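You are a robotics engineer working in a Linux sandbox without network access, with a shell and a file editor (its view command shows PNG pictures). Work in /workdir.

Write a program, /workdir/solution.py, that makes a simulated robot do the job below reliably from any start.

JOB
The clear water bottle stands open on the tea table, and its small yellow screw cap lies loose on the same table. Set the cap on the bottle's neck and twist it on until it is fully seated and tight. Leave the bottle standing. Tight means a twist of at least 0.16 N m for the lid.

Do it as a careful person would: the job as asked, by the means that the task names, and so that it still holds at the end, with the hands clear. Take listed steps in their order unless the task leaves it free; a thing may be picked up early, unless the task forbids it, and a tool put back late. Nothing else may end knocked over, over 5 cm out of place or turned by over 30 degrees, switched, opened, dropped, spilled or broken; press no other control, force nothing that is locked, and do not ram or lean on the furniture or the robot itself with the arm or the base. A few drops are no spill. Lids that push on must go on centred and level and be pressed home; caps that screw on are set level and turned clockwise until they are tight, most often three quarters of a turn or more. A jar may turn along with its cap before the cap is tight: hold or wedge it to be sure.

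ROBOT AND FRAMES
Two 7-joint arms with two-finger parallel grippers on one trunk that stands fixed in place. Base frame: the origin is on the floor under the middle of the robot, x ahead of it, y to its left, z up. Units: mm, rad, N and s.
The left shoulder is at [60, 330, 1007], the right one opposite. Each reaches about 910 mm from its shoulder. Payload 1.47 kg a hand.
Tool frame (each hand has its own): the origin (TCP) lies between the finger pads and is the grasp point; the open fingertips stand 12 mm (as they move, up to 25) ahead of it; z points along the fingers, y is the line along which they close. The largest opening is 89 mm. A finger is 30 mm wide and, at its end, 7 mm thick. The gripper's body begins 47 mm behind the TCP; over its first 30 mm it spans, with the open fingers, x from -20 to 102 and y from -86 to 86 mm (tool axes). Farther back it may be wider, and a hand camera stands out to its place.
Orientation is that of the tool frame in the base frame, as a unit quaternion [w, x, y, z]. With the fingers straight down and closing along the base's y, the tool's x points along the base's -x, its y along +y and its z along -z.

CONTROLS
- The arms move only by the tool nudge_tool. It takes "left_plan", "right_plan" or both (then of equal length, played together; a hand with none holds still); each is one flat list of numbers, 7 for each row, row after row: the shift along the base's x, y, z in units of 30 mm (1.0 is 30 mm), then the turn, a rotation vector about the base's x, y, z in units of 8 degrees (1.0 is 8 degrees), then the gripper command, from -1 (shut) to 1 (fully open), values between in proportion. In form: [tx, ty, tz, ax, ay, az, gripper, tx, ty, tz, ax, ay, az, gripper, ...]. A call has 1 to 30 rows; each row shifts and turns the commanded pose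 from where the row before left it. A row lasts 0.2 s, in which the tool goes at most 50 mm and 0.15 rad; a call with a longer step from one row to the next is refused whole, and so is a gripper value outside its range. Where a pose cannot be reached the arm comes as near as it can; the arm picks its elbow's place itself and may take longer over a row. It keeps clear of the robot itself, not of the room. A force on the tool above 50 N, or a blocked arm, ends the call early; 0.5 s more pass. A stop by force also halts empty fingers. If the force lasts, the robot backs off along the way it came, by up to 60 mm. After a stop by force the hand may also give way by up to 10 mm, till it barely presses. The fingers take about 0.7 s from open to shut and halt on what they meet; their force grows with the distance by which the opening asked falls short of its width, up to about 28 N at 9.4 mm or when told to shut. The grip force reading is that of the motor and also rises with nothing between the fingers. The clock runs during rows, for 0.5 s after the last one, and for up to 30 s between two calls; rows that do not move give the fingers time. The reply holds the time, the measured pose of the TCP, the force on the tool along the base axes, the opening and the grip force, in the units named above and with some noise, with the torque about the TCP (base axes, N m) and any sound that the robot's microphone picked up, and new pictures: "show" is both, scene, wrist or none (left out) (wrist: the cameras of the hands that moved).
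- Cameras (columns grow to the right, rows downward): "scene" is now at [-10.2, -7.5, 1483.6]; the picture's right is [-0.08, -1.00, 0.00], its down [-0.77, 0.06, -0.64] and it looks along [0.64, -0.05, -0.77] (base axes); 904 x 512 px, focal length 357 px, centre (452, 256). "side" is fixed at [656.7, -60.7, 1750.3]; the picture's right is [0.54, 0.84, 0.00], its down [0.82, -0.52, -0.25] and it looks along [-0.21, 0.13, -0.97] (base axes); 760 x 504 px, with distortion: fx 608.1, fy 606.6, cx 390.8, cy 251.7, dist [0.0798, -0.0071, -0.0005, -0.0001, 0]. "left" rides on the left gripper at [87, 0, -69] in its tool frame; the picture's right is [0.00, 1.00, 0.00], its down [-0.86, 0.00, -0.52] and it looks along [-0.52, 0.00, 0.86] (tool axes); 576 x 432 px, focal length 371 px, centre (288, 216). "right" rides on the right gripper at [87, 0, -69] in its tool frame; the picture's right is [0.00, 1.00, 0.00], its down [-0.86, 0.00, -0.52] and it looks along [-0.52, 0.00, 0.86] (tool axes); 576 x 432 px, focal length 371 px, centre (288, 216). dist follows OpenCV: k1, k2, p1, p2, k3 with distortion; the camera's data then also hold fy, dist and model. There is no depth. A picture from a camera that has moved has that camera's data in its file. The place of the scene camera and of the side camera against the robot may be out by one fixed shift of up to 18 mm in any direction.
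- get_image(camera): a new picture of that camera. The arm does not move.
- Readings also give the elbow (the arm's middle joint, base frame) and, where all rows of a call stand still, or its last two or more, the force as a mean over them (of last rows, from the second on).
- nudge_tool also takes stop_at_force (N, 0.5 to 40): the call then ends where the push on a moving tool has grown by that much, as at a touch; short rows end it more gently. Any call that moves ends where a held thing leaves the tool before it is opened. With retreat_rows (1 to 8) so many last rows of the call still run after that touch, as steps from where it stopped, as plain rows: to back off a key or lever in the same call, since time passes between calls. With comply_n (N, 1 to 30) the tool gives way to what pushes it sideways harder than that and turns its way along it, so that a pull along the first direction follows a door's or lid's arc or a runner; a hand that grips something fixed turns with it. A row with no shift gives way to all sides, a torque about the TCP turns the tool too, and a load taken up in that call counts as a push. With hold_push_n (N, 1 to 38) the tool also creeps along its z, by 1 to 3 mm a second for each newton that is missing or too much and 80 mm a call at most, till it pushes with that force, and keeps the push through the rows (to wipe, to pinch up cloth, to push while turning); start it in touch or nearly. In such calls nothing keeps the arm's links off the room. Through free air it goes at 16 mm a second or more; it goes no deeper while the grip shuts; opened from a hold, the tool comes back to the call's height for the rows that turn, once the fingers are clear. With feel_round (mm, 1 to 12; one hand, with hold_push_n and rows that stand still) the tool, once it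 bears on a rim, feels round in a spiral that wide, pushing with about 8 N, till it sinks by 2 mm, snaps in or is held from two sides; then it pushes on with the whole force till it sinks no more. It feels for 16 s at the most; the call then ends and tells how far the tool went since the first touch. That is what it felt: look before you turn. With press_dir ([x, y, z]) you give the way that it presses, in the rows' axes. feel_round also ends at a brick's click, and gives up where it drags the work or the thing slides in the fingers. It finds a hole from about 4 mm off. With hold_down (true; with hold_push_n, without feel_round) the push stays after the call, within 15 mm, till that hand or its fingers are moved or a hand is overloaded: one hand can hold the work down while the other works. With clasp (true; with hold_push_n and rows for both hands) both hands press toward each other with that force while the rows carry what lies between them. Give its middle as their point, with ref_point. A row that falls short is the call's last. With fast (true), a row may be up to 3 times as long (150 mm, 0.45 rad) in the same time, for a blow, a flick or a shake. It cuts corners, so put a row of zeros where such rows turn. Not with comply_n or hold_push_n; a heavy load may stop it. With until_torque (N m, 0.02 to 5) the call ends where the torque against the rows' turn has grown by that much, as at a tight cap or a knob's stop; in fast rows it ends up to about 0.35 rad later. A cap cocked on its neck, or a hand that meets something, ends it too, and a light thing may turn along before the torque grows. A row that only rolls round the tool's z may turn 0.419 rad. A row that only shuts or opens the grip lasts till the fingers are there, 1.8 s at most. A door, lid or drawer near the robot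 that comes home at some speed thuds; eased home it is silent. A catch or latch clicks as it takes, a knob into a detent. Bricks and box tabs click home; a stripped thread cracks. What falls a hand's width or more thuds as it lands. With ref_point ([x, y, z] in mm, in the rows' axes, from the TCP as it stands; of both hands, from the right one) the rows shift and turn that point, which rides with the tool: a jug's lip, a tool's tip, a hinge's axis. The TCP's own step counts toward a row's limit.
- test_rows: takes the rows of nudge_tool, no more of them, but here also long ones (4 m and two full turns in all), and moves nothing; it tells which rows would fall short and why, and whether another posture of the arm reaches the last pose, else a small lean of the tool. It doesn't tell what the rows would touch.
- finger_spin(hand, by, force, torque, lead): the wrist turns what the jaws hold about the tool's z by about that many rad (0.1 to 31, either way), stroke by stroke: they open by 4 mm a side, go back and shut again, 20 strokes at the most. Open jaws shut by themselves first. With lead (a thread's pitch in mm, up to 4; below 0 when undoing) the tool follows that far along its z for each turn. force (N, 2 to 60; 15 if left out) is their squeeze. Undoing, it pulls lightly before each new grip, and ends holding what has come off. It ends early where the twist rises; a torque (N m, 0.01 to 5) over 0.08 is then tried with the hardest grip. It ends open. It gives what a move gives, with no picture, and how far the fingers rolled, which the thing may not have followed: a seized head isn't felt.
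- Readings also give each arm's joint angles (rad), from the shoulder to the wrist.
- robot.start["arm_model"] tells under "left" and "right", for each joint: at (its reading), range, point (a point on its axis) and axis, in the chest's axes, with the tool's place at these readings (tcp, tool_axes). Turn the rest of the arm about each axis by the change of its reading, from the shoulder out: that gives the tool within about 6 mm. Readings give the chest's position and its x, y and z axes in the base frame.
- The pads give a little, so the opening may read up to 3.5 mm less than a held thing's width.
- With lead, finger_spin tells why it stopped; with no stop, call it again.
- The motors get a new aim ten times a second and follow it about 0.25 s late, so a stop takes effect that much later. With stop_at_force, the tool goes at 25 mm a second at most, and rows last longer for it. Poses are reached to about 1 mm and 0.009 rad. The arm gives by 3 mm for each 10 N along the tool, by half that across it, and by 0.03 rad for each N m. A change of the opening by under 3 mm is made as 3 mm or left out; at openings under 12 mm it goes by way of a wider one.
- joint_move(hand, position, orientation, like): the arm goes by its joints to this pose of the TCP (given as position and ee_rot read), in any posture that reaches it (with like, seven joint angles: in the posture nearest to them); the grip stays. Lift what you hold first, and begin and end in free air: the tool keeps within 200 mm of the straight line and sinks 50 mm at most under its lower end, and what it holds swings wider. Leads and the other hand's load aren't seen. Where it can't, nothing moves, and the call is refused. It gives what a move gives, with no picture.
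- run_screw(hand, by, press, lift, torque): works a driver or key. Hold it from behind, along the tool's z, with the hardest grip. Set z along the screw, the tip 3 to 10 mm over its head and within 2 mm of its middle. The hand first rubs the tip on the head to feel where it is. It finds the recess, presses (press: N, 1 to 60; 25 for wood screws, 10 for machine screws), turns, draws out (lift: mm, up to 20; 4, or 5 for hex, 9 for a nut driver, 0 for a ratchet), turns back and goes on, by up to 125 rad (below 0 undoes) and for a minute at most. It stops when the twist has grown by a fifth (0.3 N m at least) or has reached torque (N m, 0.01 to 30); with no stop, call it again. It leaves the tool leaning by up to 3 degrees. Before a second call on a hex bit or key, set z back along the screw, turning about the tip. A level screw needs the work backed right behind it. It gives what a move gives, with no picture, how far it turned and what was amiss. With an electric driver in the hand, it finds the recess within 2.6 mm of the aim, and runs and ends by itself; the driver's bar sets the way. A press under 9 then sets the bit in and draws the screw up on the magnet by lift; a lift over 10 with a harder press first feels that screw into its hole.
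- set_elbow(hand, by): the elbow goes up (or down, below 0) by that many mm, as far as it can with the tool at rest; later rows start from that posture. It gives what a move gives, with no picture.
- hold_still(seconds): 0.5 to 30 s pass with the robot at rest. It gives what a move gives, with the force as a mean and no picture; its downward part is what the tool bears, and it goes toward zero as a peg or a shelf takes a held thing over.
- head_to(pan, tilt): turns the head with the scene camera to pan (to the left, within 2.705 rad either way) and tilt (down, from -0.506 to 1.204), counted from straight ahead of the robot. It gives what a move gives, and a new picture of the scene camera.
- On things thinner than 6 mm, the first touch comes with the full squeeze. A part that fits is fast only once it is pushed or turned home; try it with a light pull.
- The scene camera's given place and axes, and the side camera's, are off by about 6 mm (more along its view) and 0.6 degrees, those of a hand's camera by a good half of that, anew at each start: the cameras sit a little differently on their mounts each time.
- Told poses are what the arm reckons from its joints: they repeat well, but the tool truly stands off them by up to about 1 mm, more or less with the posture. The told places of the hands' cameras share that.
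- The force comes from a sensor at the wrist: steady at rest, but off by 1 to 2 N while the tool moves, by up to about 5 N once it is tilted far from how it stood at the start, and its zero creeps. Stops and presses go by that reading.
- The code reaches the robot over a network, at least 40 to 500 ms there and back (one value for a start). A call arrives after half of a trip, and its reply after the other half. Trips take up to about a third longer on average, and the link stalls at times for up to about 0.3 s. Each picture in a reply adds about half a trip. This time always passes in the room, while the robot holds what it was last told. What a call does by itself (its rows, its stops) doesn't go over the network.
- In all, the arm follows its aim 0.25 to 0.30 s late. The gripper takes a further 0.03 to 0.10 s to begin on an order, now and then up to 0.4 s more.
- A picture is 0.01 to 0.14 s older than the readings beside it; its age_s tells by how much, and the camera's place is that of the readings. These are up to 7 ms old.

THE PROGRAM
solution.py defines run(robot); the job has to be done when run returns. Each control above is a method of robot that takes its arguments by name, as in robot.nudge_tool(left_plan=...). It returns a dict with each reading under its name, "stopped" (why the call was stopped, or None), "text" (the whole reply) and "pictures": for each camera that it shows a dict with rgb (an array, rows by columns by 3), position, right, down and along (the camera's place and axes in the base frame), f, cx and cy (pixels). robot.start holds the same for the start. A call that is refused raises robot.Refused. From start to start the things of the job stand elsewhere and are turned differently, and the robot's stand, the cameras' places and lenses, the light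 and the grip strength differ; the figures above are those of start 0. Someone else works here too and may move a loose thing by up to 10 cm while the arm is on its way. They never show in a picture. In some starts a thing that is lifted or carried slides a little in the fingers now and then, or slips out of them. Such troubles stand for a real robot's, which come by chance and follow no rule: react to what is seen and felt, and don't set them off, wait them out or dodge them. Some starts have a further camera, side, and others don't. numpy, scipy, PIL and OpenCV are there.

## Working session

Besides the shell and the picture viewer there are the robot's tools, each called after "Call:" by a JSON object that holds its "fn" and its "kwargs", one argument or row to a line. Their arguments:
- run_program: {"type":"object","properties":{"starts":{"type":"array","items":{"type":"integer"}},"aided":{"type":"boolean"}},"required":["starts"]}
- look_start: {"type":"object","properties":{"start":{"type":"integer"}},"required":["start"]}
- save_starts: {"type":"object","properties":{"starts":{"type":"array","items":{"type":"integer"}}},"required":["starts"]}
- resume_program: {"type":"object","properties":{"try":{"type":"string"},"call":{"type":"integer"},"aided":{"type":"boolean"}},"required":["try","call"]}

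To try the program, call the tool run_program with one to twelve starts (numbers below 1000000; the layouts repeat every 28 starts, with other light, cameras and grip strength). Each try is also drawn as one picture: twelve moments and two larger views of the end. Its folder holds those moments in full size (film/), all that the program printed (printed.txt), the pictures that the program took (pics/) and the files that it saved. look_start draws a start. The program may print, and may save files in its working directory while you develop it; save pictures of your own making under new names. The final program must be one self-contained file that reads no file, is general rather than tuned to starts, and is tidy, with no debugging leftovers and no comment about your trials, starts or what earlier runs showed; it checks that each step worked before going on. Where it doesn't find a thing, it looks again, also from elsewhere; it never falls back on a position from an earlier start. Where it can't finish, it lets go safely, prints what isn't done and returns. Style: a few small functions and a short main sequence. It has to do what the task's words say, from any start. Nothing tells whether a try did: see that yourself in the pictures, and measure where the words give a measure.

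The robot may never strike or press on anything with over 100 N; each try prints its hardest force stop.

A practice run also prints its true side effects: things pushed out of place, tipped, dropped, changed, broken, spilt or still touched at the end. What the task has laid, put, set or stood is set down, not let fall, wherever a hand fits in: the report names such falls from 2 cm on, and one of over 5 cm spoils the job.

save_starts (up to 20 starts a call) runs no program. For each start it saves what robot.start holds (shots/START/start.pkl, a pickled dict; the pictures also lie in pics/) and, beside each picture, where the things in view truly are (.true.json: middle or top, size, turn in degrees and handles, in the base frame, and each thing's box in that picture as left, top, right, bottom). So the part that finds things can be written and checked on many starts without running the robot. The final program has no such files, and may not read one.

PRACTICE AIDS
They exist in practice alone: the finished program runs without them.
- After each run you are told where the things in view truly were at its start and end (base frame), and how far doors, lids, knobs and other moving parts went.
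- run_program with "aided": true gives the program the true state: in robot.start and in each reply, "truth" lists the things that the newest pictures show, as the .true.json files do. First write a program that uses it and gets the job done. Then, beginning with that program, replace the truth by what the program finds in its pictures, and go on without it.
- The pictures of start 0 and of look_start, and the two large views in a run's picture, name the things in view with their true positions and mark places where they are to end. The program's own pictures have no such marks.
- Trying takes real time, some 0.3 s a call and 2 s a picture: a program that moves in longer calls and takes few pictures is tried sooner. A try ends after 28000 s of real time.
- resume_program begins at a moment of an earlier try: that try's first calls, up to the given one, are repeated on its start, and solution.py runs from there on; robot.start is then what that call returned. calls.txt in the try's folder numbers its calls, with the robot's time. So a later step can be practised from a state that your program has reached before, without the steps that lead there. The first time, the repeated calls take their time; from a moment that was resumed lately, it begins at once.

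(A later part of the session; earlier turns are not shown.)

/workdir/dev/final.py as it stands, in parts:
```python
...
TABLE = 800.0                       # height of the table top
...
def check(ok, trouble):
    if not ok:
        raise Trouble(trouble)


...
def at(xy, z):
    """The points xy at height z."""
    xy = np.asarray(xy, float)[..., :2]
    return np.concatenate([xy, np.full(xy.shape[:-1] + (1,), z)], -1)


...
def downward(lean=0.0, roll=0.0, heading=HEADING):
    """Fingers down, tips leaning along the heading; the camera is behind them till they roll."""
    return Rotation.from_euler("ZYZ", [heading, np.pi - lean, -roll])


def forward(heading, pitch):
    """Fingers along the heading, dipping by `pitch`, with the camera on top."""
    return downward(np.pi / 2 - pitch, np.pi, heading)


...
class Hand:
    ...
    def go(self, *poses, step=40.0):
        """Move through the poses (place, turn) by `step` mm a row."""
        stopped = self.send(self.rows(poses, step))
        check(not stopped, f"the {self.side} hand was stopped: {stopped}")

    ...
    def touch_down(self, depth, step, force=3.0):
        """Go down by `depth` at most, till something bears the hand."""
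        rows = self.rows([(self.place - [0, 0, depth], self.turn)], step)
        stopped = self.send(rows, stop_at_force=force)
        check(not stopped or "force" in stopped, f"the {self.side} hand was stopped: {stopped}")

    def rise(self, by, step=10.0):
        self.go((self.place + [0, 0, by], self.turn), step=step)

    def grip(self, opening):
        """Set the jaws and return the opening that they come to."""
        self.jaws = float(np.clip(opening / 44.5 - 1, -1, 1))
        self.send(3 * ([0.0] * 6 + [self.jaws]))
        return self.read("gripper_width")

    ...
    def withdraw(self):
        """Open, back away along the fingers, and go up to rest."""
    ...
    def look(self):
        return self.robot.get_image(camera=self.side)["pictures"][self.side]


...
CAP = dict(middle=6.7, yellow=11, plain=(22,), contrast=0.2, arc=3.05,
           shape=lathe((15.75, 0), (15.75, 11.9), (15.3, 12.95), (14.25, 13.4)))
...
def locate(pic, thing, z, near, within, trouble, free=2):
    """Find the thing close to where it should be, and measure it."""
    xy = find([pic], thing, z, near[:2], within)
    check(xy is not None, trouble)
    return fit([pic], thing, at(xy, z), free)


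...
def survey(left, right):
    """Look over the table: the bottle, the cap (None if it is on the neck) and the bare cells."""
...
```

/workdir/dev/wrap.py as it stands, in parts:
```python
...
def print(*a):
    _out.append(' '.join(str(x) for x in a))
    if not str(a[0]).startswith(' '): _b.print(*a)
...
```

View /workdir/dev/m.png

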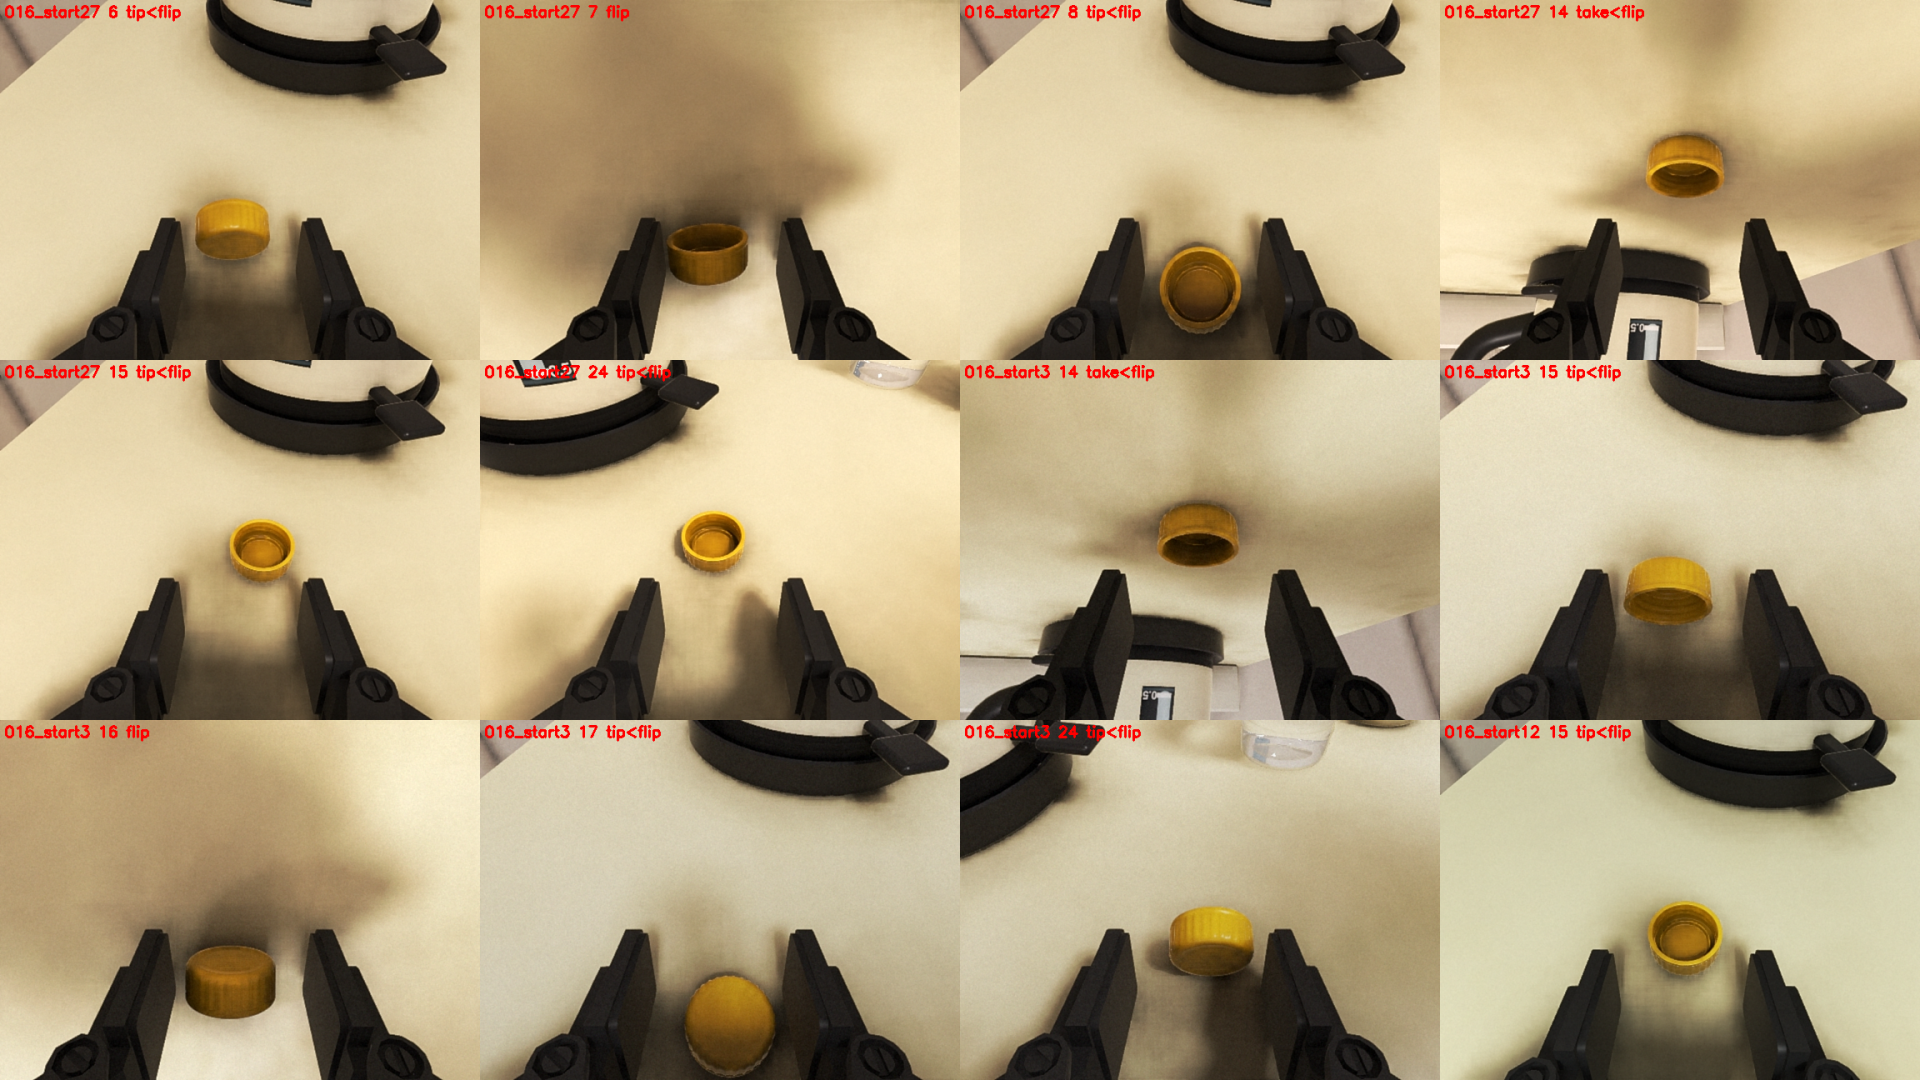

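```bash
cd /workdir && cat > dev/exp_flip.py <<'E'

LOOSE=dict(CAP,contrast=.1,yellow=5,plain=(26,),middle=10)
def take(left,cap,turn):
    left.grip(50)
    for height in (80, 52):
        left.go((at(cap, TABLE + height), turn))
        cap = locate(left.look(), LOOSE, TABLE, cap, 25, "the cap has moved")[:2]
    left.go((at(cap, TABLE + 42), turn), step=8)
    left.touch_down(24, 2.5)
    left.rise(2.8)
    check(left.grip(0)>10,'no grip')
    left.rise(14)
def tip(left,spot,turn):
    left.go((at(spot,TABLE+31),turn),step=15)
    left.touch_down(20,2.0)
    left.grip(48)
    left.look()
def flip(left,cap,spot,h=-.45,both=True,lean=.3):
    left.go(([600,100,1090],downward(lean)))
    take(left,cap,downward(lean))
    left.go((at(spot,TABLE+42),downward(lean,np.pi/2)),(at(spot,TABLE+42),downward(.5,np.pi,h)))
    tip(left,spot,downward(1.535-lean,np.pi,h))
    spot=spot+18*np.array([np.cos(h),np.sin(h)])
    left.go((left.place+[0,0,7],left.turn),(at(spot,TABLE+31),downward(.35,np.pi,h)),step=8)
    if both:
        left.look()
        check(left.grip(0)>10,'no grip 2')
        tip(left,spot,downward(1.2,np.pi,h))
    left.go((left.place+[0,0,50],left.turn),(at(spot,TABLE+90),downward(.4,np.pi/2)),(at(spot,TABLE+110),downward(.4)))
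def run(robot):
    left, right = Hand(robot, "left"), Hand(robot, "right")
    right.go(([450, -220, 1200], downward(heading=-1.44)), ([470, -170, 1190], forward(0.26, 1.05)))
    bottle, cap, bare = survey(left, right)
    spot=cap;rng=np.random.default_rng()
    CAP.update(contrast=.1)
    for k in range(6):
        try:
            h=rng.uniform(-1.3,.5) if k in (2,4) else -.45
            print(' FLIP',k,h)
            flip(left,cap,spot,both=k not in (2,4),h=h)
        except Trouble as t:
            print(k,t)
        left.withdraw()
        bottle, cap, bare = survey(left, right)
E
cat dev/final.py dev/exp_flip.py dev/wrap.py > solution.py; python3 -c "import solution"
```

```text
(no output)
```

Call:
{"fn": "run_program", "kwargs": {
  "starts": [3,5,11,12,27,21,23,25],
  "aided": true
}}

```text
start 3: the program ran to its end; ended at 453 s after 214 calls; force stops 0; side effects: none; picture: runs/017_start3/film.png
truly, at the start (base frame, mm): water bottle middle [754.0, -188.0, 906.0], turned 39.0 degrees
truly, at the end (base frame, mm): water bottle middle [754.0, -188.0, 906.0], turned 39.0 degrees; mug middle [730.0, -320.0, 847.0], turned -90.0 degrees
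truly, parts that move: kettle lid turns from 0 (shut) to 82 (open) degrees: -0 at the start, -0 to -0 on the way, -0 at the end; kettle switch turns from 0 (shut) to 14 (open) degrees: 0 at the start, 0 to 0 on the way, 0 at the end

start 5: the program ran to its end; ended at 429 s after 209 calls; force stops 0; side effects: none; picture: runs/017_start5/film.png
truly, at the start (base frame, mm): water bottle middle [814.0, -120.0, 906.0], turned -9.0 degrees; lid middle [570.0, 100.0, 806.0], turned 0.0 degrees; mug middle [630.0, -220.0, 847.0], turned -90.0 degrees
truly, at the end (base frame, mm): water bottle middle [814.0, -120.0, 906.0], turned -9.0 degrees; mug middle [630.0, -220.0, 847.0], turned -90.0 degrees; mug middle [710.0, -350.0, 847.0], turned -90.0 degrees
truly, parts that move: kettle lid turns from 0 (shut) to 82 (open) degrees: -0 at the start, -0 to -0 on the way, -0 at the end; kettle switch turns from 0 (shut) to 14 (open) degrees: 0 at the start, 0 to 0 on the way, 0 at the end
0 no grip 2

start 11: the program ran to its end; ended at 379 s after 174 calls; force stops 0; side effects: none; picture: runs/017_start11/film.png
truly, at the start (base frame, mm): water bottle middle [740.0, -201.0, 906.0], turned 166.0 degrees
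truly, at the end (base frame, mm): water bottle middle [740.0, -201.0, 906.0], turned 166.0 degrees
truly, parts that move: kettle lid turns from 0 (shut) to 82 (open) degrees: -0 at the start, -0 to -0 on the way, -0 at the end; kettle switch turns from 0 (shut) to 14 (open) degrees: 0 at the start, 0 to 0 on the way, 0 at the end
0 no grip 2
1 the left hand was stopped: stopped in row 15 (left hand): the held thing left the tool; the commanded pose is now the measured one
2 the left hand was stopped: stopped in row 22 (left hand): the held thing left the tool; the commanded pose is now the measured one
3 the left hand was stopped: stopped in row 4 (left hand): the held thing left the tool; the commanded pose is now the measured one
5 no grip 2

start 12: the program ran to its end; ended at 308 s after 161 calls; force stops 0; side effects: none; picture: runs/017_start12/film.png
truly, at the start (base frame, mm): water bottle middle [887.0, -242.0, 906.0], turned 91.0 degrees
truly, at the end (base frame, mm): water bottle middle [887.0, -242.0, 906.0], turned 91.0 degrees
truly, parts that move: kettle lid turns from 0 (shut) to 82 (open) degrees: -0 at the start, -0 to -0 on the way, -0 at the end; kettle switch turns from 0 (shut) to 14 (open) degrees: 0 at the start, 0 to 0 on the way, 0 at the end
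0 no grip 2
1 the left hand was stopped: stopped in row 17 (left hand): the held thing left the tool; the commanded pose is now the measured one
3 no grip
4 no grip
5 no grip

start 27: the program ran to its end; ended at 322 s after 165 calls; force stops 0; side effects: none; picture: runs/017_start27/film.png
truly, at the start (base frame, mm): water bottle middle [871.0, -255.0, 906.0], turned 73.0 degrees
truly, at the end (base frame, mm): water bottle middle [871.0, -255.0, 906.0], turned 73.0 degrees
truly, parts that move: kettle lid turns from 0 (shut) to 82 (open) degrees: -0 at the start, -0 to -0 on the way, -0 at the end; kettle switch turns from 0 (shut) to 14 (open) degrees: 0 at the start, 0 to 0 on the way, 0 at the end
1 no grip 2
2 no grip
3 no grip
4 no grip
5 no grip

start 21: the program ran to its end; ended at 400 s after 209 calls; force stops 0; side effects: none; picture: runs/017_start21/film.png
truly, at the start (base frame, mm): water bottle middle [738.0, -158.0, 906.0], turned -19.0 degrees
truly, at the end (base frame, mm): water bottle middle [738.0, -158.0, 906.0], turned -19.0 degrees; mug middle [730.0, -270.0, 847.0], turned -90.0 degrees
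truly, parts that move: kettle lid turns from 0 (shut) to 82 (open) degrees: -0 at the start, -0 to -0 on the way, -0 at the end; kettle switch turns from 0 (shut) to 14 (open) degrees: 0 at the start, 0 to 0 on the way, 0 at the end
0 no grip 2

start 23: the program ran to its end; ended at 416 s after 204 calls; force stops 0; side effects: none; picture: runs/017_start23/film.png
truly, at the start (base frame, mm): water bottle middle [919.0, -250.0, 906.0], turned -8.0 degrees
truly, at the end (base frame, mm): water bottle middle [919.0, -250.0, 906.0], turned -8.0 degrees
truly, parts that move: kettle lid turns from 0 (shut) to 82 (open) degrees: -0 at the start, -0 to -0 on the way, -0 at the end; kettle switch turns from 0 (shut) to 14 (open) degrees: 0 at the start, 0 to 0 on the way, 0 at the end
0 no grip 2
3 no grip 2

start 25: the program ran to its end; ended at 471 s after 209 calls; force stops 0; side effects: none; picture: runs/017_start25/film.png
truly, at the start (base frame, mm): water bottle middle [812.0, -152.0, 906.0], turned -148.0 degrees
truly, at the end (base frame, mm): water bottle middle [812.0, -152.0, 906.0], turned -148.0 degrees; mug middle [730.0, -270.0, 847.0], turned -90.0 degrees
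truly, parts that move: kettle lid turns from 0 (shut) to 82 (open) degrees: -0 at the start, -0 to -0 on the way, -0 at the end; kettle switch turns from 0 (shut) to 14 (open) degrees: 0 at the start, 0 to 0 on the way, 0 at the end
0 no grip 2
```

```bash
cd /workdir; cat dev/final.py
```

```text
"""Screw the loose yellow cap onto the open water bottle.

The right hand stands the bottle where the left hand can work on it from above
and holds it; the left hand sets the cap on the neck and twists it tight.
Lengths are in mm and angles in rad, in the base frame.
"""
import cv2
import numpy as np
from scipy import ndimage, optimize, sparse
from scipy.spatial.transform import Rotation

TABLE = 800.0                       # height of the table top
RING = TABLE + 199.5                # underside of the yellow ring on the bottle's neck
RIM, SUNK, SEATED = 13.5, 7.1, 4.9  # cap's underside over RING: on the rim, on the thread, home
FINGER = 25.5                       # TCP over the underside of a cap that is held
SHADE = 2.9                         # shaded by the fingers, a held cap seems this much farther off
TORQUE = 0.25                       # N m
SHOULDER = {"left": np.array([60.0, 330.0]), "right": np.array([60.0, -330.0])}
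HEADING = 0.25                      # the way that the left hand leans
NEAR_SIDE, FAR_SIDE = 0.0, 3.0      # its rolls that put its camera behind it and before it
CARRY, HOLD = (TABLE + 132, 0.44), (TABLE + 72, 0.12)  # right hand's grips: height, pitch
CELL = 5.0
GRID = np.stack(np.mgrid[400:1050:CELL, -450:400:CELL], -1)


class Trouble(Exception):
    """A step did not work."""


def check(ok, trouble):
    if not ok:
        raise Trouble(trouble)


def length(v):
    return np.linalg.norm(v, axis=-1)


def at(xy, z):
    """The points xy at height z."""
    xy = np.asarray(xy, float)[..., :2]
    return np.concatenate([xy, np.full(xy.shape[:-1] + (1,), z)], -1)


# ---------------------------------------------------------------- moving

def downward(lean=0.0, roll=0.0, heading=HEADING):
    """Fingers down, tips leaning along the heading; the camera is behind them till they roll."""
    return Rotation.from_euler("ZYZ", [heading, np.pi - lean, -roll])


def forward(heading, pitch):
    """Fingers along the heading, dipping by `pitch`, with the camera on top."""
    return downward(np.pi / 2 - pitch, np.pi, heading)


def beside(bottle, grip, back=0.0, up=0.0):
    """The right hand's pose for a grip on the bottle, or so far short of it."""
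    way = (bottle - SHOULDER["right"]) / length(bottle - SHOULDER["right"])
    return at(bottle - back * way, grip[0] + up), forward(np.arctan2(way[1], way[0]), grip[1])


OPEN = {"left": 55, "right": 89}
REST = {"left": ([400, 150, 1220], downward()),
        "right": ([470, -170, 1180], forward(0.26, 0.3))}


class Hand:
    def __init__(self, robot, side):
        self.robot, self.side, self.reply = robot, side, robot.start
        self.jaws = 1.0

    def read(self, name):
        return np.array(self.reply[f"{self.side}_{name}"], float)

    @property
    def place(self):
        return self.read("position")

    @property
    def turn(self):
        return Rotation.from_quat(np.roll(self.read("ee_rot"), -1))

    @property
    def holding(self):
        return self.jaws == -1 and self.read("gripper_width") > 10

    def rows(self, poses, step):
        rows, place, turn = [], self.place, self.turn
        for to_place, to_turn in poses:
            shift, spin = to_place - place, (to_turn * turn.inv()).as_rotvec()
            n = int(max(length(shift) / step, length(spin) / 0.13)) + 1
            rows += n * [*(shift / n / 30), *(np.degrees(spin) / n / 8), self.jaws]
            place, turn = np.array(to_place, float), to_turn
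        return [float(v) for v in rows]

    def send(self, rows, **options):
        for i in range(0, len(rows), 210):
            self.reply = self.robot.nudge_tool(**{f"{self.side}_plan": rows[i:i + 210]}, **options)
            if self.reply["stopped"]:
                break
        return self.reply["stopped"]

    def go(self, *poses, step=40.0):
        """Move through the poses (place, turn) by `step` mm a row."""
        stopped = self.send(self.rows(poses, step))
        check(not stopped, f"the {self.side} hand was stopped: {stopped}")

    def reaches(self, *poses):
        reply = self.robot.test_rows(**{f"{self.side}_plan": self.rows(poses, 100.0)[:210]})
        return "every row is in reach" in reply["text"]

    def touch_down(self, depth, step, force=3.0):
        """Go down by `depth` at most, till something bears the hand."""
        rows = self.rows([(self.place - [0, 0, depth], self.turn)], step)
        stopped = self.send(rows, stop_at_force=force)
        check(not stopped or "force" in stopped, f"the {self.side} hand was stopped: {stopped}")

    def rise(self, by, step=10.0):
        self.go((self.place + [0, 0, by], self.turn), step=step)

    def grip(self, opening):
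        """Set the jaws and return the opening that they come to."""
        self.jaws = float(np.clip(opening / 44.5 - 1, -1, 1))
        self.send(3 * ([0.0] * 6 + [self.jaws]))
        return self.read("gripper_width")

    def spin(self, by):
        """Twist what is between the jaws, open them, and tell whether it came tight."""
        self.reply = self.robot.finger_spin(hand=self.side, by=by, force=25, torque=TORQUE * (1 + (by < 0)),
                                            lead=3 if by > 0 else -3)
        tight = "torque asked for" in str(self.reply["stopped"])
        self.grip(OPEN[self.side])
        return tight

    def withdraw(self):
        """Open, back away along the fingers, and go up to rest."""
        if self.place[2] < RING + 100:
            self.grip(OPEN[self.side])
            back = self.place - self.turn.apply([0, 0, 110])
            self.go((back, self.turn), (at(back, max(back[2], RING + 90)), self.turn), step=25)
        self.jaws = 1.0
        self.go(REST[self.side])

    def look(self):
        return self.robot.get_image(camera=self.side)["pictures"][self.side]


# ---------------------------------------------------------------- seeing

def lathe(*profile):
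    a = np.linspace(0, 2 * np.pi, 90, endpoint=False)
    return np.vstack([at(r * np.c_[np.cos(a), np.sin(a)], z) for r, z in profile])


# A yellow thing. For finding it: its middle's height, a radius that is yellow, radii that are
# not, and the least contrast. For measuring it: its shape, and how far round from its near side
# the outline is used.
CAP = dict(middle=6.7, yellow=11, plain=(22,), contrast=0.2, arc=3.05,
           shape=lathe((15.75, 0), (15.75, 11.9), (15.3, 12.95), (14.25, 13.4)))
BAND = dict(middle=1.5, yellow=15, plain=(6, 23), contrast=0.07, arc=1.2,
            shape=lathe((15.5, 0), (15.5, 3)))
CAPPED = dict(BAND, middle=15, yellow=10, plain=(25,), contrast=0.45)


def project(pic, points):
    d = points - pic["position"]
    return (pic["f"] * np.stack([d @ pic["right"], d @ pic["down"]], -1)
            / np.maximum(d @ pic["along"], 1)[..., None] + [pic["cx"], pic["cy"]])


def sample(image, pixels, order=1):
    return ndimage.map_coordinates(image, [pixels[..., 1], pixels[..., 0]], order=order)


def yellowness(pic):
    r, g, b = cv2.split(cv2.GaussianBlur(pic["rgb"].astype(np.float32), (0, 0), 0.6))
    return (np.minimum(r, 1.25 * g) - b) / (r + 25) * (g < 1.1 * r)


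def likeness(pic, thing, places):
    """How much the picture looks like the thing at each of the places, a grid of 2 mm."""
    flat = sample(yellowness(pic), project(pic, places + [0, 0, thing["middle"]]))
    dx, dy = np.mgrid[-28:29:2, -28:29:2]

    def mean(angle, radius):
        patch = (abs(np.hypot(dx, dy) - radius) <= 2) & (np.cos(np.arctan2(dy, dx) - angle) > 0.92)
        return cv2.filter2D(flat, -1, patch / patch.sum())

    sectors = [mean(a, thing["yellow"]) - np.max([mean(a, r) for r in thing["plain"]], 0)
               for a in np.arange(8) * np.pi / 4]
    return np.sort(sectors, 0)[1:6].mean(0)


def find(pics, thing, z, near=(730, -50), within=380):
    """Where the thing is if its underside is at height z, or None."""
    xy = np.stack(np.mgrid[-within - 28:within + 28:2.0, -within - 28:within + 28:2.0], -1) + near
    score = max((likeness(p, thing, at(xy, z)) * (length(xy - near) < within) for p in pics), key=np.max)
    print("   score", thing["middle"], round(float(score.max()), 2), xy.reshape(-1, 2)[score.argmax()].round())
    if score.max() < thing["contrast"]:
        return None
    best = xy.reshape(-1, 2)[score.argmax()]
    return xy[(score > 0.9 * score.max()) & (length(xy - best) < 12)].mean(0)


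def fit(pics, thing, guess, free=3):
    """Fit the thing's outline to the pictures; only the first `free` coordinates change."""
    centre = np.array(guess, float)
    for span in (6.0, 3.5, 2.0, 1.2):
        edges = []
        for pic in pics:
            down = project(pic, centre - [0, 0, 10]) - project(pic, centre)
            a = np.arctan2(down[1], down[0]) + np.linspace(-1, 1, 41) * thing["arc"]
            out = np.c_[np.cos(a), np.sin(a)]
            pixels = project(pic, thing["shape"] + centre)
            rim = pixels[(pixels @ out.T).argmax(0)]
            t = np.linspace(-span, span, 61) * pic["f"] / length(centre - pic["position"])
            across = sample(yellowness(pic), rim[:, None] + t[:, None] * out[:, None])
            if thing is CAPPED:
                across = np.maximum.accumulate(across[:, ::-1], 1)[:, ::-1]
            fall = np.maximum(-np.gradient(across, axis=1), 1e-6) ** 4
            edges.append((pic, out, (rim * out).sum(1) + fall @ t / fall.sum(1)))

        def misfit(step):
            points = thing["shape"] + centre + np.pad(step, (0, 3 - free))
            return np.hstack([(project(p, points) @ out.T).max(0) - seen for p, out, seen in edges])

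        centre[:free] += optimize.least_squares(misfit, np.zeros(free), loss="soft_l1", f_scale=0.3).x
    return centre


def locate(pic, thing, z, near, within, trouble, free=2):
    """Find the thing close to where it should be, and measure it."""
    xy = find([pic], thing, z, near[:2], within)
    check(xy is not None, trouble)
    return fit([pic], thing, at(xy, z), free)


def gap(pic, neck):
    """How much of the neck shows between the ring and the cap, on the camera's side."""
    way = pic["position"] - neck
    a = np.arctan2(way[1], way[0]) + np.linspace(-0.5, 0.5, 11)
    wall = neck[:2] + 15.5 * np.c_[np.cos(a), np.sin(a)]
    lines = np.array([at(wall, neck[2] + z) for z in np.arange(-4, 16, 0.1)])
    shade = sample(yellowness(pic), project(pic, lines))
    yellow = shade > 0.55 * shade.max()
    return 0.1 * np.median((np.maximum.accumulate(yellow) & ~yellow).sum(0))


def bare_table(pic, seed):
    """The cells of GRID that the picture shows as part of the smooth surface round the seed."""
    light = np.log(cv2.GaussianBlur(pic["rgb"].astype(np.float32), (0, 0), 1.2) + 20)
    slope = np.hypot(cv2.Sobel(light, -1, 1, 0), cv2.Sobel(light, -1, 0, 1)).max(-1) / 8
    smooth = ndimage.binary_opening((slope < 0.013) & (pic["rgb"][..., 1] > 70), iterations=4)
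    parts = ndimage.grey_dilation(ndimage.label(smooth)[0], size=5)
    parts = sample(parts, project(pic, at(GRID, TABLE)), order=0)
    votes = np.bincount(parts[length(GRID - seed) < 90], minlength=2)
    return (parts == 1 + votes[1:].argmax()) & votes[1:].any()


def survey(left, right):
    """Look over the table: the bottle, the cap (None if it is on the neck) and the bare cells."""
    views = [(right, ([640, -170, 1200], forward(0.26, 0.87))), (right, REST["right"]),
             (left, ([550, 150, 1180], downward())), (left, REST["left"]),
             (right, ([560, -60, 1180], forward(0.6, 0.5))),
             (right, ([520, -300, 1180], forward(-0.1, 0.3)))]
    pics = []
    for hand, pose in views:
        hand.go(pose)
        pics.append(hand.look())
        if len(pics) < 4:
            continue
        hand.go(REST[hand.side])
        bottle, cap = find(pics, CAPPED, RING), None
        if bottle is None:
            cap = find(pics, CAP, TABLE)
            bottle = None if cap is None else find(pics, BAND, RING)
        if bottle is not None:
            bare = np.any([bare_table(p, bottle if cap is None else cap) for p in pics], 0)
            return bottle, cap, bare | (length(GRID - bottle) < 45)
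    raise Trouble("the bottle or the cap is not to be seen")


# ---------------------------------------------------------------- planning

def in_reach(xy):
    """Whether both hands can work on a bottle that stands at xy."""
    return (length(xy - SHOULDER["left"]) < 649) & (length(xy - SHOULDER["right"]) < 860)


def clear_of(xy, cap):
    """Whether a bottle at xy leaves room for the left arm to fetch the cap."""
    way = (SHOULDER["left"] - cap) / length(SHOULDER["left"] - cap)
    under_arm = cap + np.clip((xy - cap) @ way, 0, 300)[..., None] * way
    return (length(xy - cap) > 135) & (length(xy - under_arm) > 95)


def best_spot(bare, allowed, near):
    """The allowed place with most bare table round it, or None."""
    room = ndimage.distance_transform_edt(bare, sampling=CELL) * allowed
    score = np.minimum(room, 55) - 0.01 * length(GRID - near)
    return GRID.reshape(-1, 2)[score.argmax()] if room.flat[score.argmax()] > 15 else None


def route(bare, start, goal):
    """The way for the bottle that stays best over bare table."""
    disc = length(np.stack(np.mgrid[-9:10, -9:10], -1)) * CELL < 42
    cost = (1 + 25 * ndimage.convolve(1.0 - bare, disc / disc.sum())
            + 25 * ndimage.gaussian_filter(1.0 - bare, 40 / CELL))
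    cost = (cost + np.maximum(length(GRID - SHOULDER["right"]) - 875, 0)).ravel()
    steps = [(i, j) for i in range(3) for j in range(-2, 3) if np.gcd(i, j) == 1 and (i, j) > (0, 0)]
    offsets = [i * GRID.shape[1] + j for i, j in steps]
    graph = sparse.diags([np.hypot(*s) * (cost[k:] + cost[:-k]) for s, k in zip(steps, offsets)], offsets)
    first, last = (length(GRID - p).argmin() for p in (start, goal))
    towards = sparse.csgraph.dijkstra(graph.tocsr(), False, last, return_predecessors=True)[1]
    cells = [first]
    while cells[-1] != last:
        cells.append(towards[cells[-1]])
    return [*GRID.reshape(-1, 2)[cells[2:-1:2]], goal]


# ---------------------------------------------------------------- the job

def grip_bottle(right, bottle, grip):
    right.go(beside(bottle, grip), step=20)
    check(length(right.place[:2] - bottle) < 8, "the bottle is out of reach")
    right.grip(70)
    check(55 < right.grip(0) < 66, "the bottle was not gripped")


def move_bottle(right, bottle, top, goal, bare):
    """Carry the bottle to the goal, just above the table, and stand it there."""
    check(goal is not None, "there is no free place for the bottle")
    for back, up in ((130, 170), (95, 65), (55, 38)):
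        right.go(beside(bottle, CARRY, back, up))
        bottle = locate(right.look(), top, RING, bottle, 25, "the bottle has moved")[:2]
    grip_bottle(right, bottle, CARRY)
    right.rise(18)
    right.go(*[beside(p, CARRY, up=18) for p in route(bare, bottle, goal)], step=30)
    check(right.read("gripper_width") > 55, "the bottle has slipped")
    right.touch_down(28, 3.0, force=5.0)
    right.withdraw()
    return goal


def short_of(neck, cap):
    """A point beside the neck and above it, on the cap's side."""
    return at(neck + 70 * (cap - neck) / length(cap - neck), RING + 68)


def pick_cap(left, cap, bottle):
    """Take the cap from above, leaning no more than the arm's reach demands."""
    way = (cap - SHOULDER["left"]) / length(cap - SHOULDER["left"])
    entry = at(SHOULDER["left"] + min(590, length(cap - SHOULDER["left"])) * way, RING + 90)
    points = [entry, at(cap, TABLE + 80), at(cap, TABLE + 20)]
    if in_reach(bottle):
        points += [short_of(bottle, cap), at(bottle, RING + 75)]
    leans = (downward(lean) for lean in np.arange(0, 0.53, 0.065))
    turn = next((t for t in leans if left.reaches(*[(p + at(8 * way, 0), t) for p in points])), None)
    check(turn is not None, "the cap is out of reach")
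    ahead = turn.apply([0, 0, 10])[:2]
    left.grip(50)
    left.go((entry, turn))
    for height in (80, 48):
        left.go((at(cap - ahead, TABLE + height), turn))
        cap = locate(left.look(), CAP, TABLE, cap, 25, "the cap has moved")[:2]
    left.go((at(cap - ahead, TABLE + 33), turn), step=8)
    left.touch_down(16, 2.0)
    check(left.place[2] < TABLE + 31.5, "the fingers did not get down round the cap")
    left.rise(2.8)
    check(28 < left.grip(0) < 35, "the cap was not gripped")
    left.go((at(cap, TABLE + 80), turn), step=20)
    return cap


def set_cap(left, bottle, cap):
    """Lower the cap over the neck, trying close by wherever it lands on the rim."""
    turn = left.turn
    left.go((short_of(bottle, cap), turn))
    first = left.look()
    neck = locate(first, BAND, RING, bottle, 25, "the bottle has moved")
    ways = [np.array([np.cos(a), np.sin(a), 0]) for a in HEADING + np.array([0, 3, 1, 4, 2, 5]) * np.pi / 3]
    for spread in (1.3, 1.3, 2.5):
        left.go((at(neck, RING + 75), turn), step=20)
        pic = left.look()
        neck = fit([first, pic], BAND, locate(pic, BAND, RING, neck, 12, "the bottle has moved"))
        held = locate(pic, CAP, left.place[2] - FINGER, left.place, 15, "the cap has slipped", free=3)
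        aim = left.place + neck - held + SHADE * ways[0]
        print("   aim", aim.round(2), "neck", neck.round(2), "held", (held - left.place).round(2))
        for way in [np.zeros(3)] + ways:
            left.go((aim + spread * way + [0, 0, RIM + 3], turn), step=10)
            left.touch_down(14, 1.2)
            print("   try", (left.place - aim).round(2))
            if left.place[2] - aim[2] < (RIM + SUNK) / 2:
                left.grip(OPEN["left"])
                return neck[:2]
    raise Trouble("the cap does not go over the neck")


def inspect(left, bottle, side):
    """With the open left hand round the cap: the neck's place and the gap under the cap."""
    left.go((at(bottle, RING + SUNK + FINGER), downward(roll=side)), step=5)
    pic = left.look()
    neck = locate(pic, CAPPED, RING, bottle, 20, "the cap is not on the neck")
    print("   inspect", neck.round(2), gap(pic, neck))
    return neck[:2], gap(pic, neck)


def screw_cap(left, right, bottle):
    """Hold the bottle low down and twist the cap till it is both seated and tight."""
    near = inspect(left, bottle, NEAR_SIDE)[0]
    far = inspect(left, near, FAR_SIDE)[0]
    camera_error = (far - near) / 2
    right.go(beside(near + camera_error, HOLD, 120, 15))
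    grip_bottle(right, near + camera_error, HOLD)
    for _ in range(3):
        axis = inspect(left, far - camera_error, FAR_SIDE)[0] - camera_error
        left.go((at(axis, RING + SUNK + FINGER), downward(roll=FAR_SIDE)), step=5)
        tight = left.spin(9)
        if tight and all(inspect(left, axis, side)[1] < 1 for side in (FAR_SIDE, NEAR_SIDE)):
            return
        if tight:
            left.spin(-4)
    raise Trouble("the cap does not screw home")


def reach_over(left, bottle):
    """Bring the open left hand over a cap that is on the neck already."""
    left.go((at(bottle, RING + 90), downward()))
    return locate(left.look(), CAPPED, RING, bottle, 25, "the bottle has moved")[:2]


def close_bottle(left, right, bottle, cap, bare):
    top, free = (CAPPED, in_reach) if cap is None else (BAND, lambda xy: in_reach(xy) & clear_of(xy, cap))
    if not free(bottle):
        bottle = move_bottle(right, bottle, top, best_spot(bare, free(GRID), SHOULDER["left"]), bare)
    if cap is None:
        bottle = reach_over(left, bottle)
    else:
        cap = pick_cap(left, cap, bottle)
        try:
            bottle = set_cap(left, bottle, cap)
        finally:
            if left.holding:
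                left.go((at(left.place, max(left.place[2], RING + 68)), left.turn), (at(cap, TABLE + 45), left.turn))
                left.touch_down(30, 2.0)
    screw_cap(left, right, bottle)


def let_go(left, right):
    """Stand the bottle if it is held, and take both hands away."""
    left.withdraw()
    if right.holding:
        right.touch_down(28, 3.0, force=5.0)
    right.withdraw()


def run(robot):
    left, right = Hand(robot, "left"), Hand(robot, "right")
    right.go(([450, -220, 1200], downward(heading=-1.44)), ([470, -170, 1190], forward(0.26, 1.05)))
    home, tight = None, False
    for _ in range(6):
        try:
            bottle, cap, bare = survey(left, right)
            print("   survey", bottle, cap)
            home = bottle if home is None else home
            if not tight:
                close_bottle(left, right, bottle, cap, bare)
                tight = True
            elif length(bottle - home) > 45:
                move_bottle(right, bottle, CAPPED, best_spot(bare, length(GRID - home) < 15, home), bare)
            else:
                print("Done: the cap is seated and tight, and the bottle stands in its place.")
                return
        except Trouble as trouble:
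            print(f"Trouble: {trouble}.")
        let_go(left, right)
    print("Not done:", "the bottle is not back in its place." if tight else "the cap is not screwed on.")
```

```bash
cd /workdir; cat dev/exp_flip.py; cat dev/wrap.py; cat dev/mk.sh; ls runs | tail -20; ls dev
```

```text
LOOSE=dict(CAP,contrast=.1,yellow=5,plain=(26,),middle=10)
def take(left,cap,turn):
    left.grip(50)
    for height in (80, 52):
        left.go((at(cap, TABLE + height), turn))
        cap = locate(left.look(), LOOSE, TABLE, cap, 25, "the cap has moved")[:2]
    left.go((at(cap, TABLE + 42), turn), step=8)
    left.touch_down(24, 2.5)
    left.rise(2.8)
    check(left.grip(0)>10,'no grip')
    left.rise(14)
def tip(left,spot,turn):
    left.go((at(spot,TABLE+31),turn),step=15)
    left.touch_down(20,2.0)
    left.grip(48)
    left.look()
def flip(left,cap,spot,h=-.45,both=True,lean=.3):
    left.go(([600,100,1090],downward(lean)))
    take(left,cap,downward(lean))
    left.go((at(spot,TABLE+42),downward(lean,np.pi/2)),(at(spot,TABLE+42),downward(.5,np.pi,h)))
    tip(left,spot,downward(1.535-lean,np.pi,h))
    spot=spot+18*np.array([np.cos(h),np.sin(h)])
    left.go((left.place+[0,0,7],left.turn),(at(spot,TABLE+31),downward(.35,np.pi,h)),step=8)
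    if both:
        left.look()
        check(left.grip(0)>10,'no grip 2')
        tip(left,spot,downward(1.2,np.pi,h))
    left.go((left.place+[0,0,50],left.turn),(at(spot,TABLE+90),downward(.4,np.pi/2)),(at(spot,TABLE+110),downward(.4)))
def run(robot):
    left, right = Hand(robot, "left"), Hand(robot, "right")
    right.go(([450, -220, 1200], downward(heading=-1.44)), ([470, -170, 1190], forward(0.26, 1.05)))
    bottle, cap, bare = survey(left, right)
    spot=cap;rng=np.random.default_rng()
    CAP.update(contrast=.1)
    for k in range(6):
        try:
            h=rng.uniform(-1.3,.5) if k in (2,4) else -.45
            print(' FLIP',k,h)
            flip(left,cap,spot,both=k not in (2,4),h=h)
        except Trouble as t:
            print(k,t)
        left.withdraw()
        bottle, cap, bare = survey(left, right)

# ---- development wrapper
import pickle as _pk, traceback as _tb, sys as _sys, builtins as _b
_run = run
_out = []
def print(*a):
    _out.append(' '.join(str(x) for x in a))
    if not str(a[0]).startswith(' '): _b.print(*a)
class _Proxy:
    def __init__(s, r):
        s.r, s.start, s.Refused, s.log, s.n = r, r.start, r.Refused, [], 0
    def __getattr__(s, name):
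        def f(**k):
            rep = getattr(s.r, name)(**k); s.n += 1
            fr = _sys._getframe(1); who = []
            while fr and fr.f_code.co_name != '_dev':
                who.append(fr.f_code.co_name); fr = fr.f_back
            who = '<'.join(w for w in who[:-1] if w not in ('send', '<genexpr>', '<listcomp>'))
            h = k.get('hand') or k.get('camera') or ('left' if 'left_plan' in k else 'right')
            tr = [(t['name'][:3], *[int(v) for v in t['centre']], t.get('tilt'), int(t.get('yaw') or 0)) for t in (rep.get('truth') or []) if t['name'] in ('lid', 'water bottle')]
            known = ('time_s', 'left_', 'right_', 'chest', 'head pan')
            x = [l for l in rep['text'].split('\n') if not l.startswith(known) and 'allow a turn' not in l and l != rep['stopped']]
            if name == 'get_image':
                s.log.append(dict(tag=who, cam=h, pic=rep['pictures'][h], truth=tr, state={a: b for a, b in rep.items() if a not in ('pictures', 'text')}))
                _out.append(f"[{s.n}] pic{len(s.log)-1} {h} {who} {tr}")
            elif name == 'test_rows':
                _out.append(f"[{s.n}] test {rep['text'][:100]!r}")
            else:
                _out.append(f"[{s.n}] t={rep['time_s']:.0f} {h[0]} {who} p={rep[h+'_position']} F={rep[h+'_contact_force']} Tz={rep[h+'_ft_torque'][2]} w={rep[h+'_gripper_width']} q={[round(v,1) for v in rep[h+'_joint angles']]} {rep['stopped'] or ''} {' | '.join(x)[:300]}")
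                if name == 'finger_spin': _out.append('   keys ' + str([(a, b) for a, b in rep.items() if not a.startswith(('left', 'right', 'chest', 'text', 'truth', 'head'))]))
            return rep
        return f
def _dev(robot):
    p = _Proxy(robot)
    try:
        _run(p)
    except Exception:
        _out.append(_tb.format_exc()); _b.print('EXC', _tb.format_exc().splitlines()[-1])
    finally:
        _pk.dump(p.log, open('log.pkl', 'wb')); open('dev.txt', 'w').write('\n'.join(_out) + '\n')
run = _dev
cd /workdir && cat dev/final.py dev/wrap.py > solution.py
015_start45
015_start47
015_start51
015_start55
016_start11
016_start12
016_start15
016_start18
016_start27
016_start3
016_start5
016_start7
017_start11
017_start12
017_start21
017_start23
017_start25
017_start27
017_start3
017_start5
__pycache__
exp_flip.py
final.py
final_v1.py
kin.py
lay.py
lib.py
m.png
m2.png
mk.sh
mont.py
show.py
sv.py
t1.py
t10.py
t11.py
t12.py
t13.py
t14.py
t15.py
t2.py
t3.py
t4.py
t5.py
t6.py
t7.py
t8.py
t9.py
vis.py
wrap.py
```

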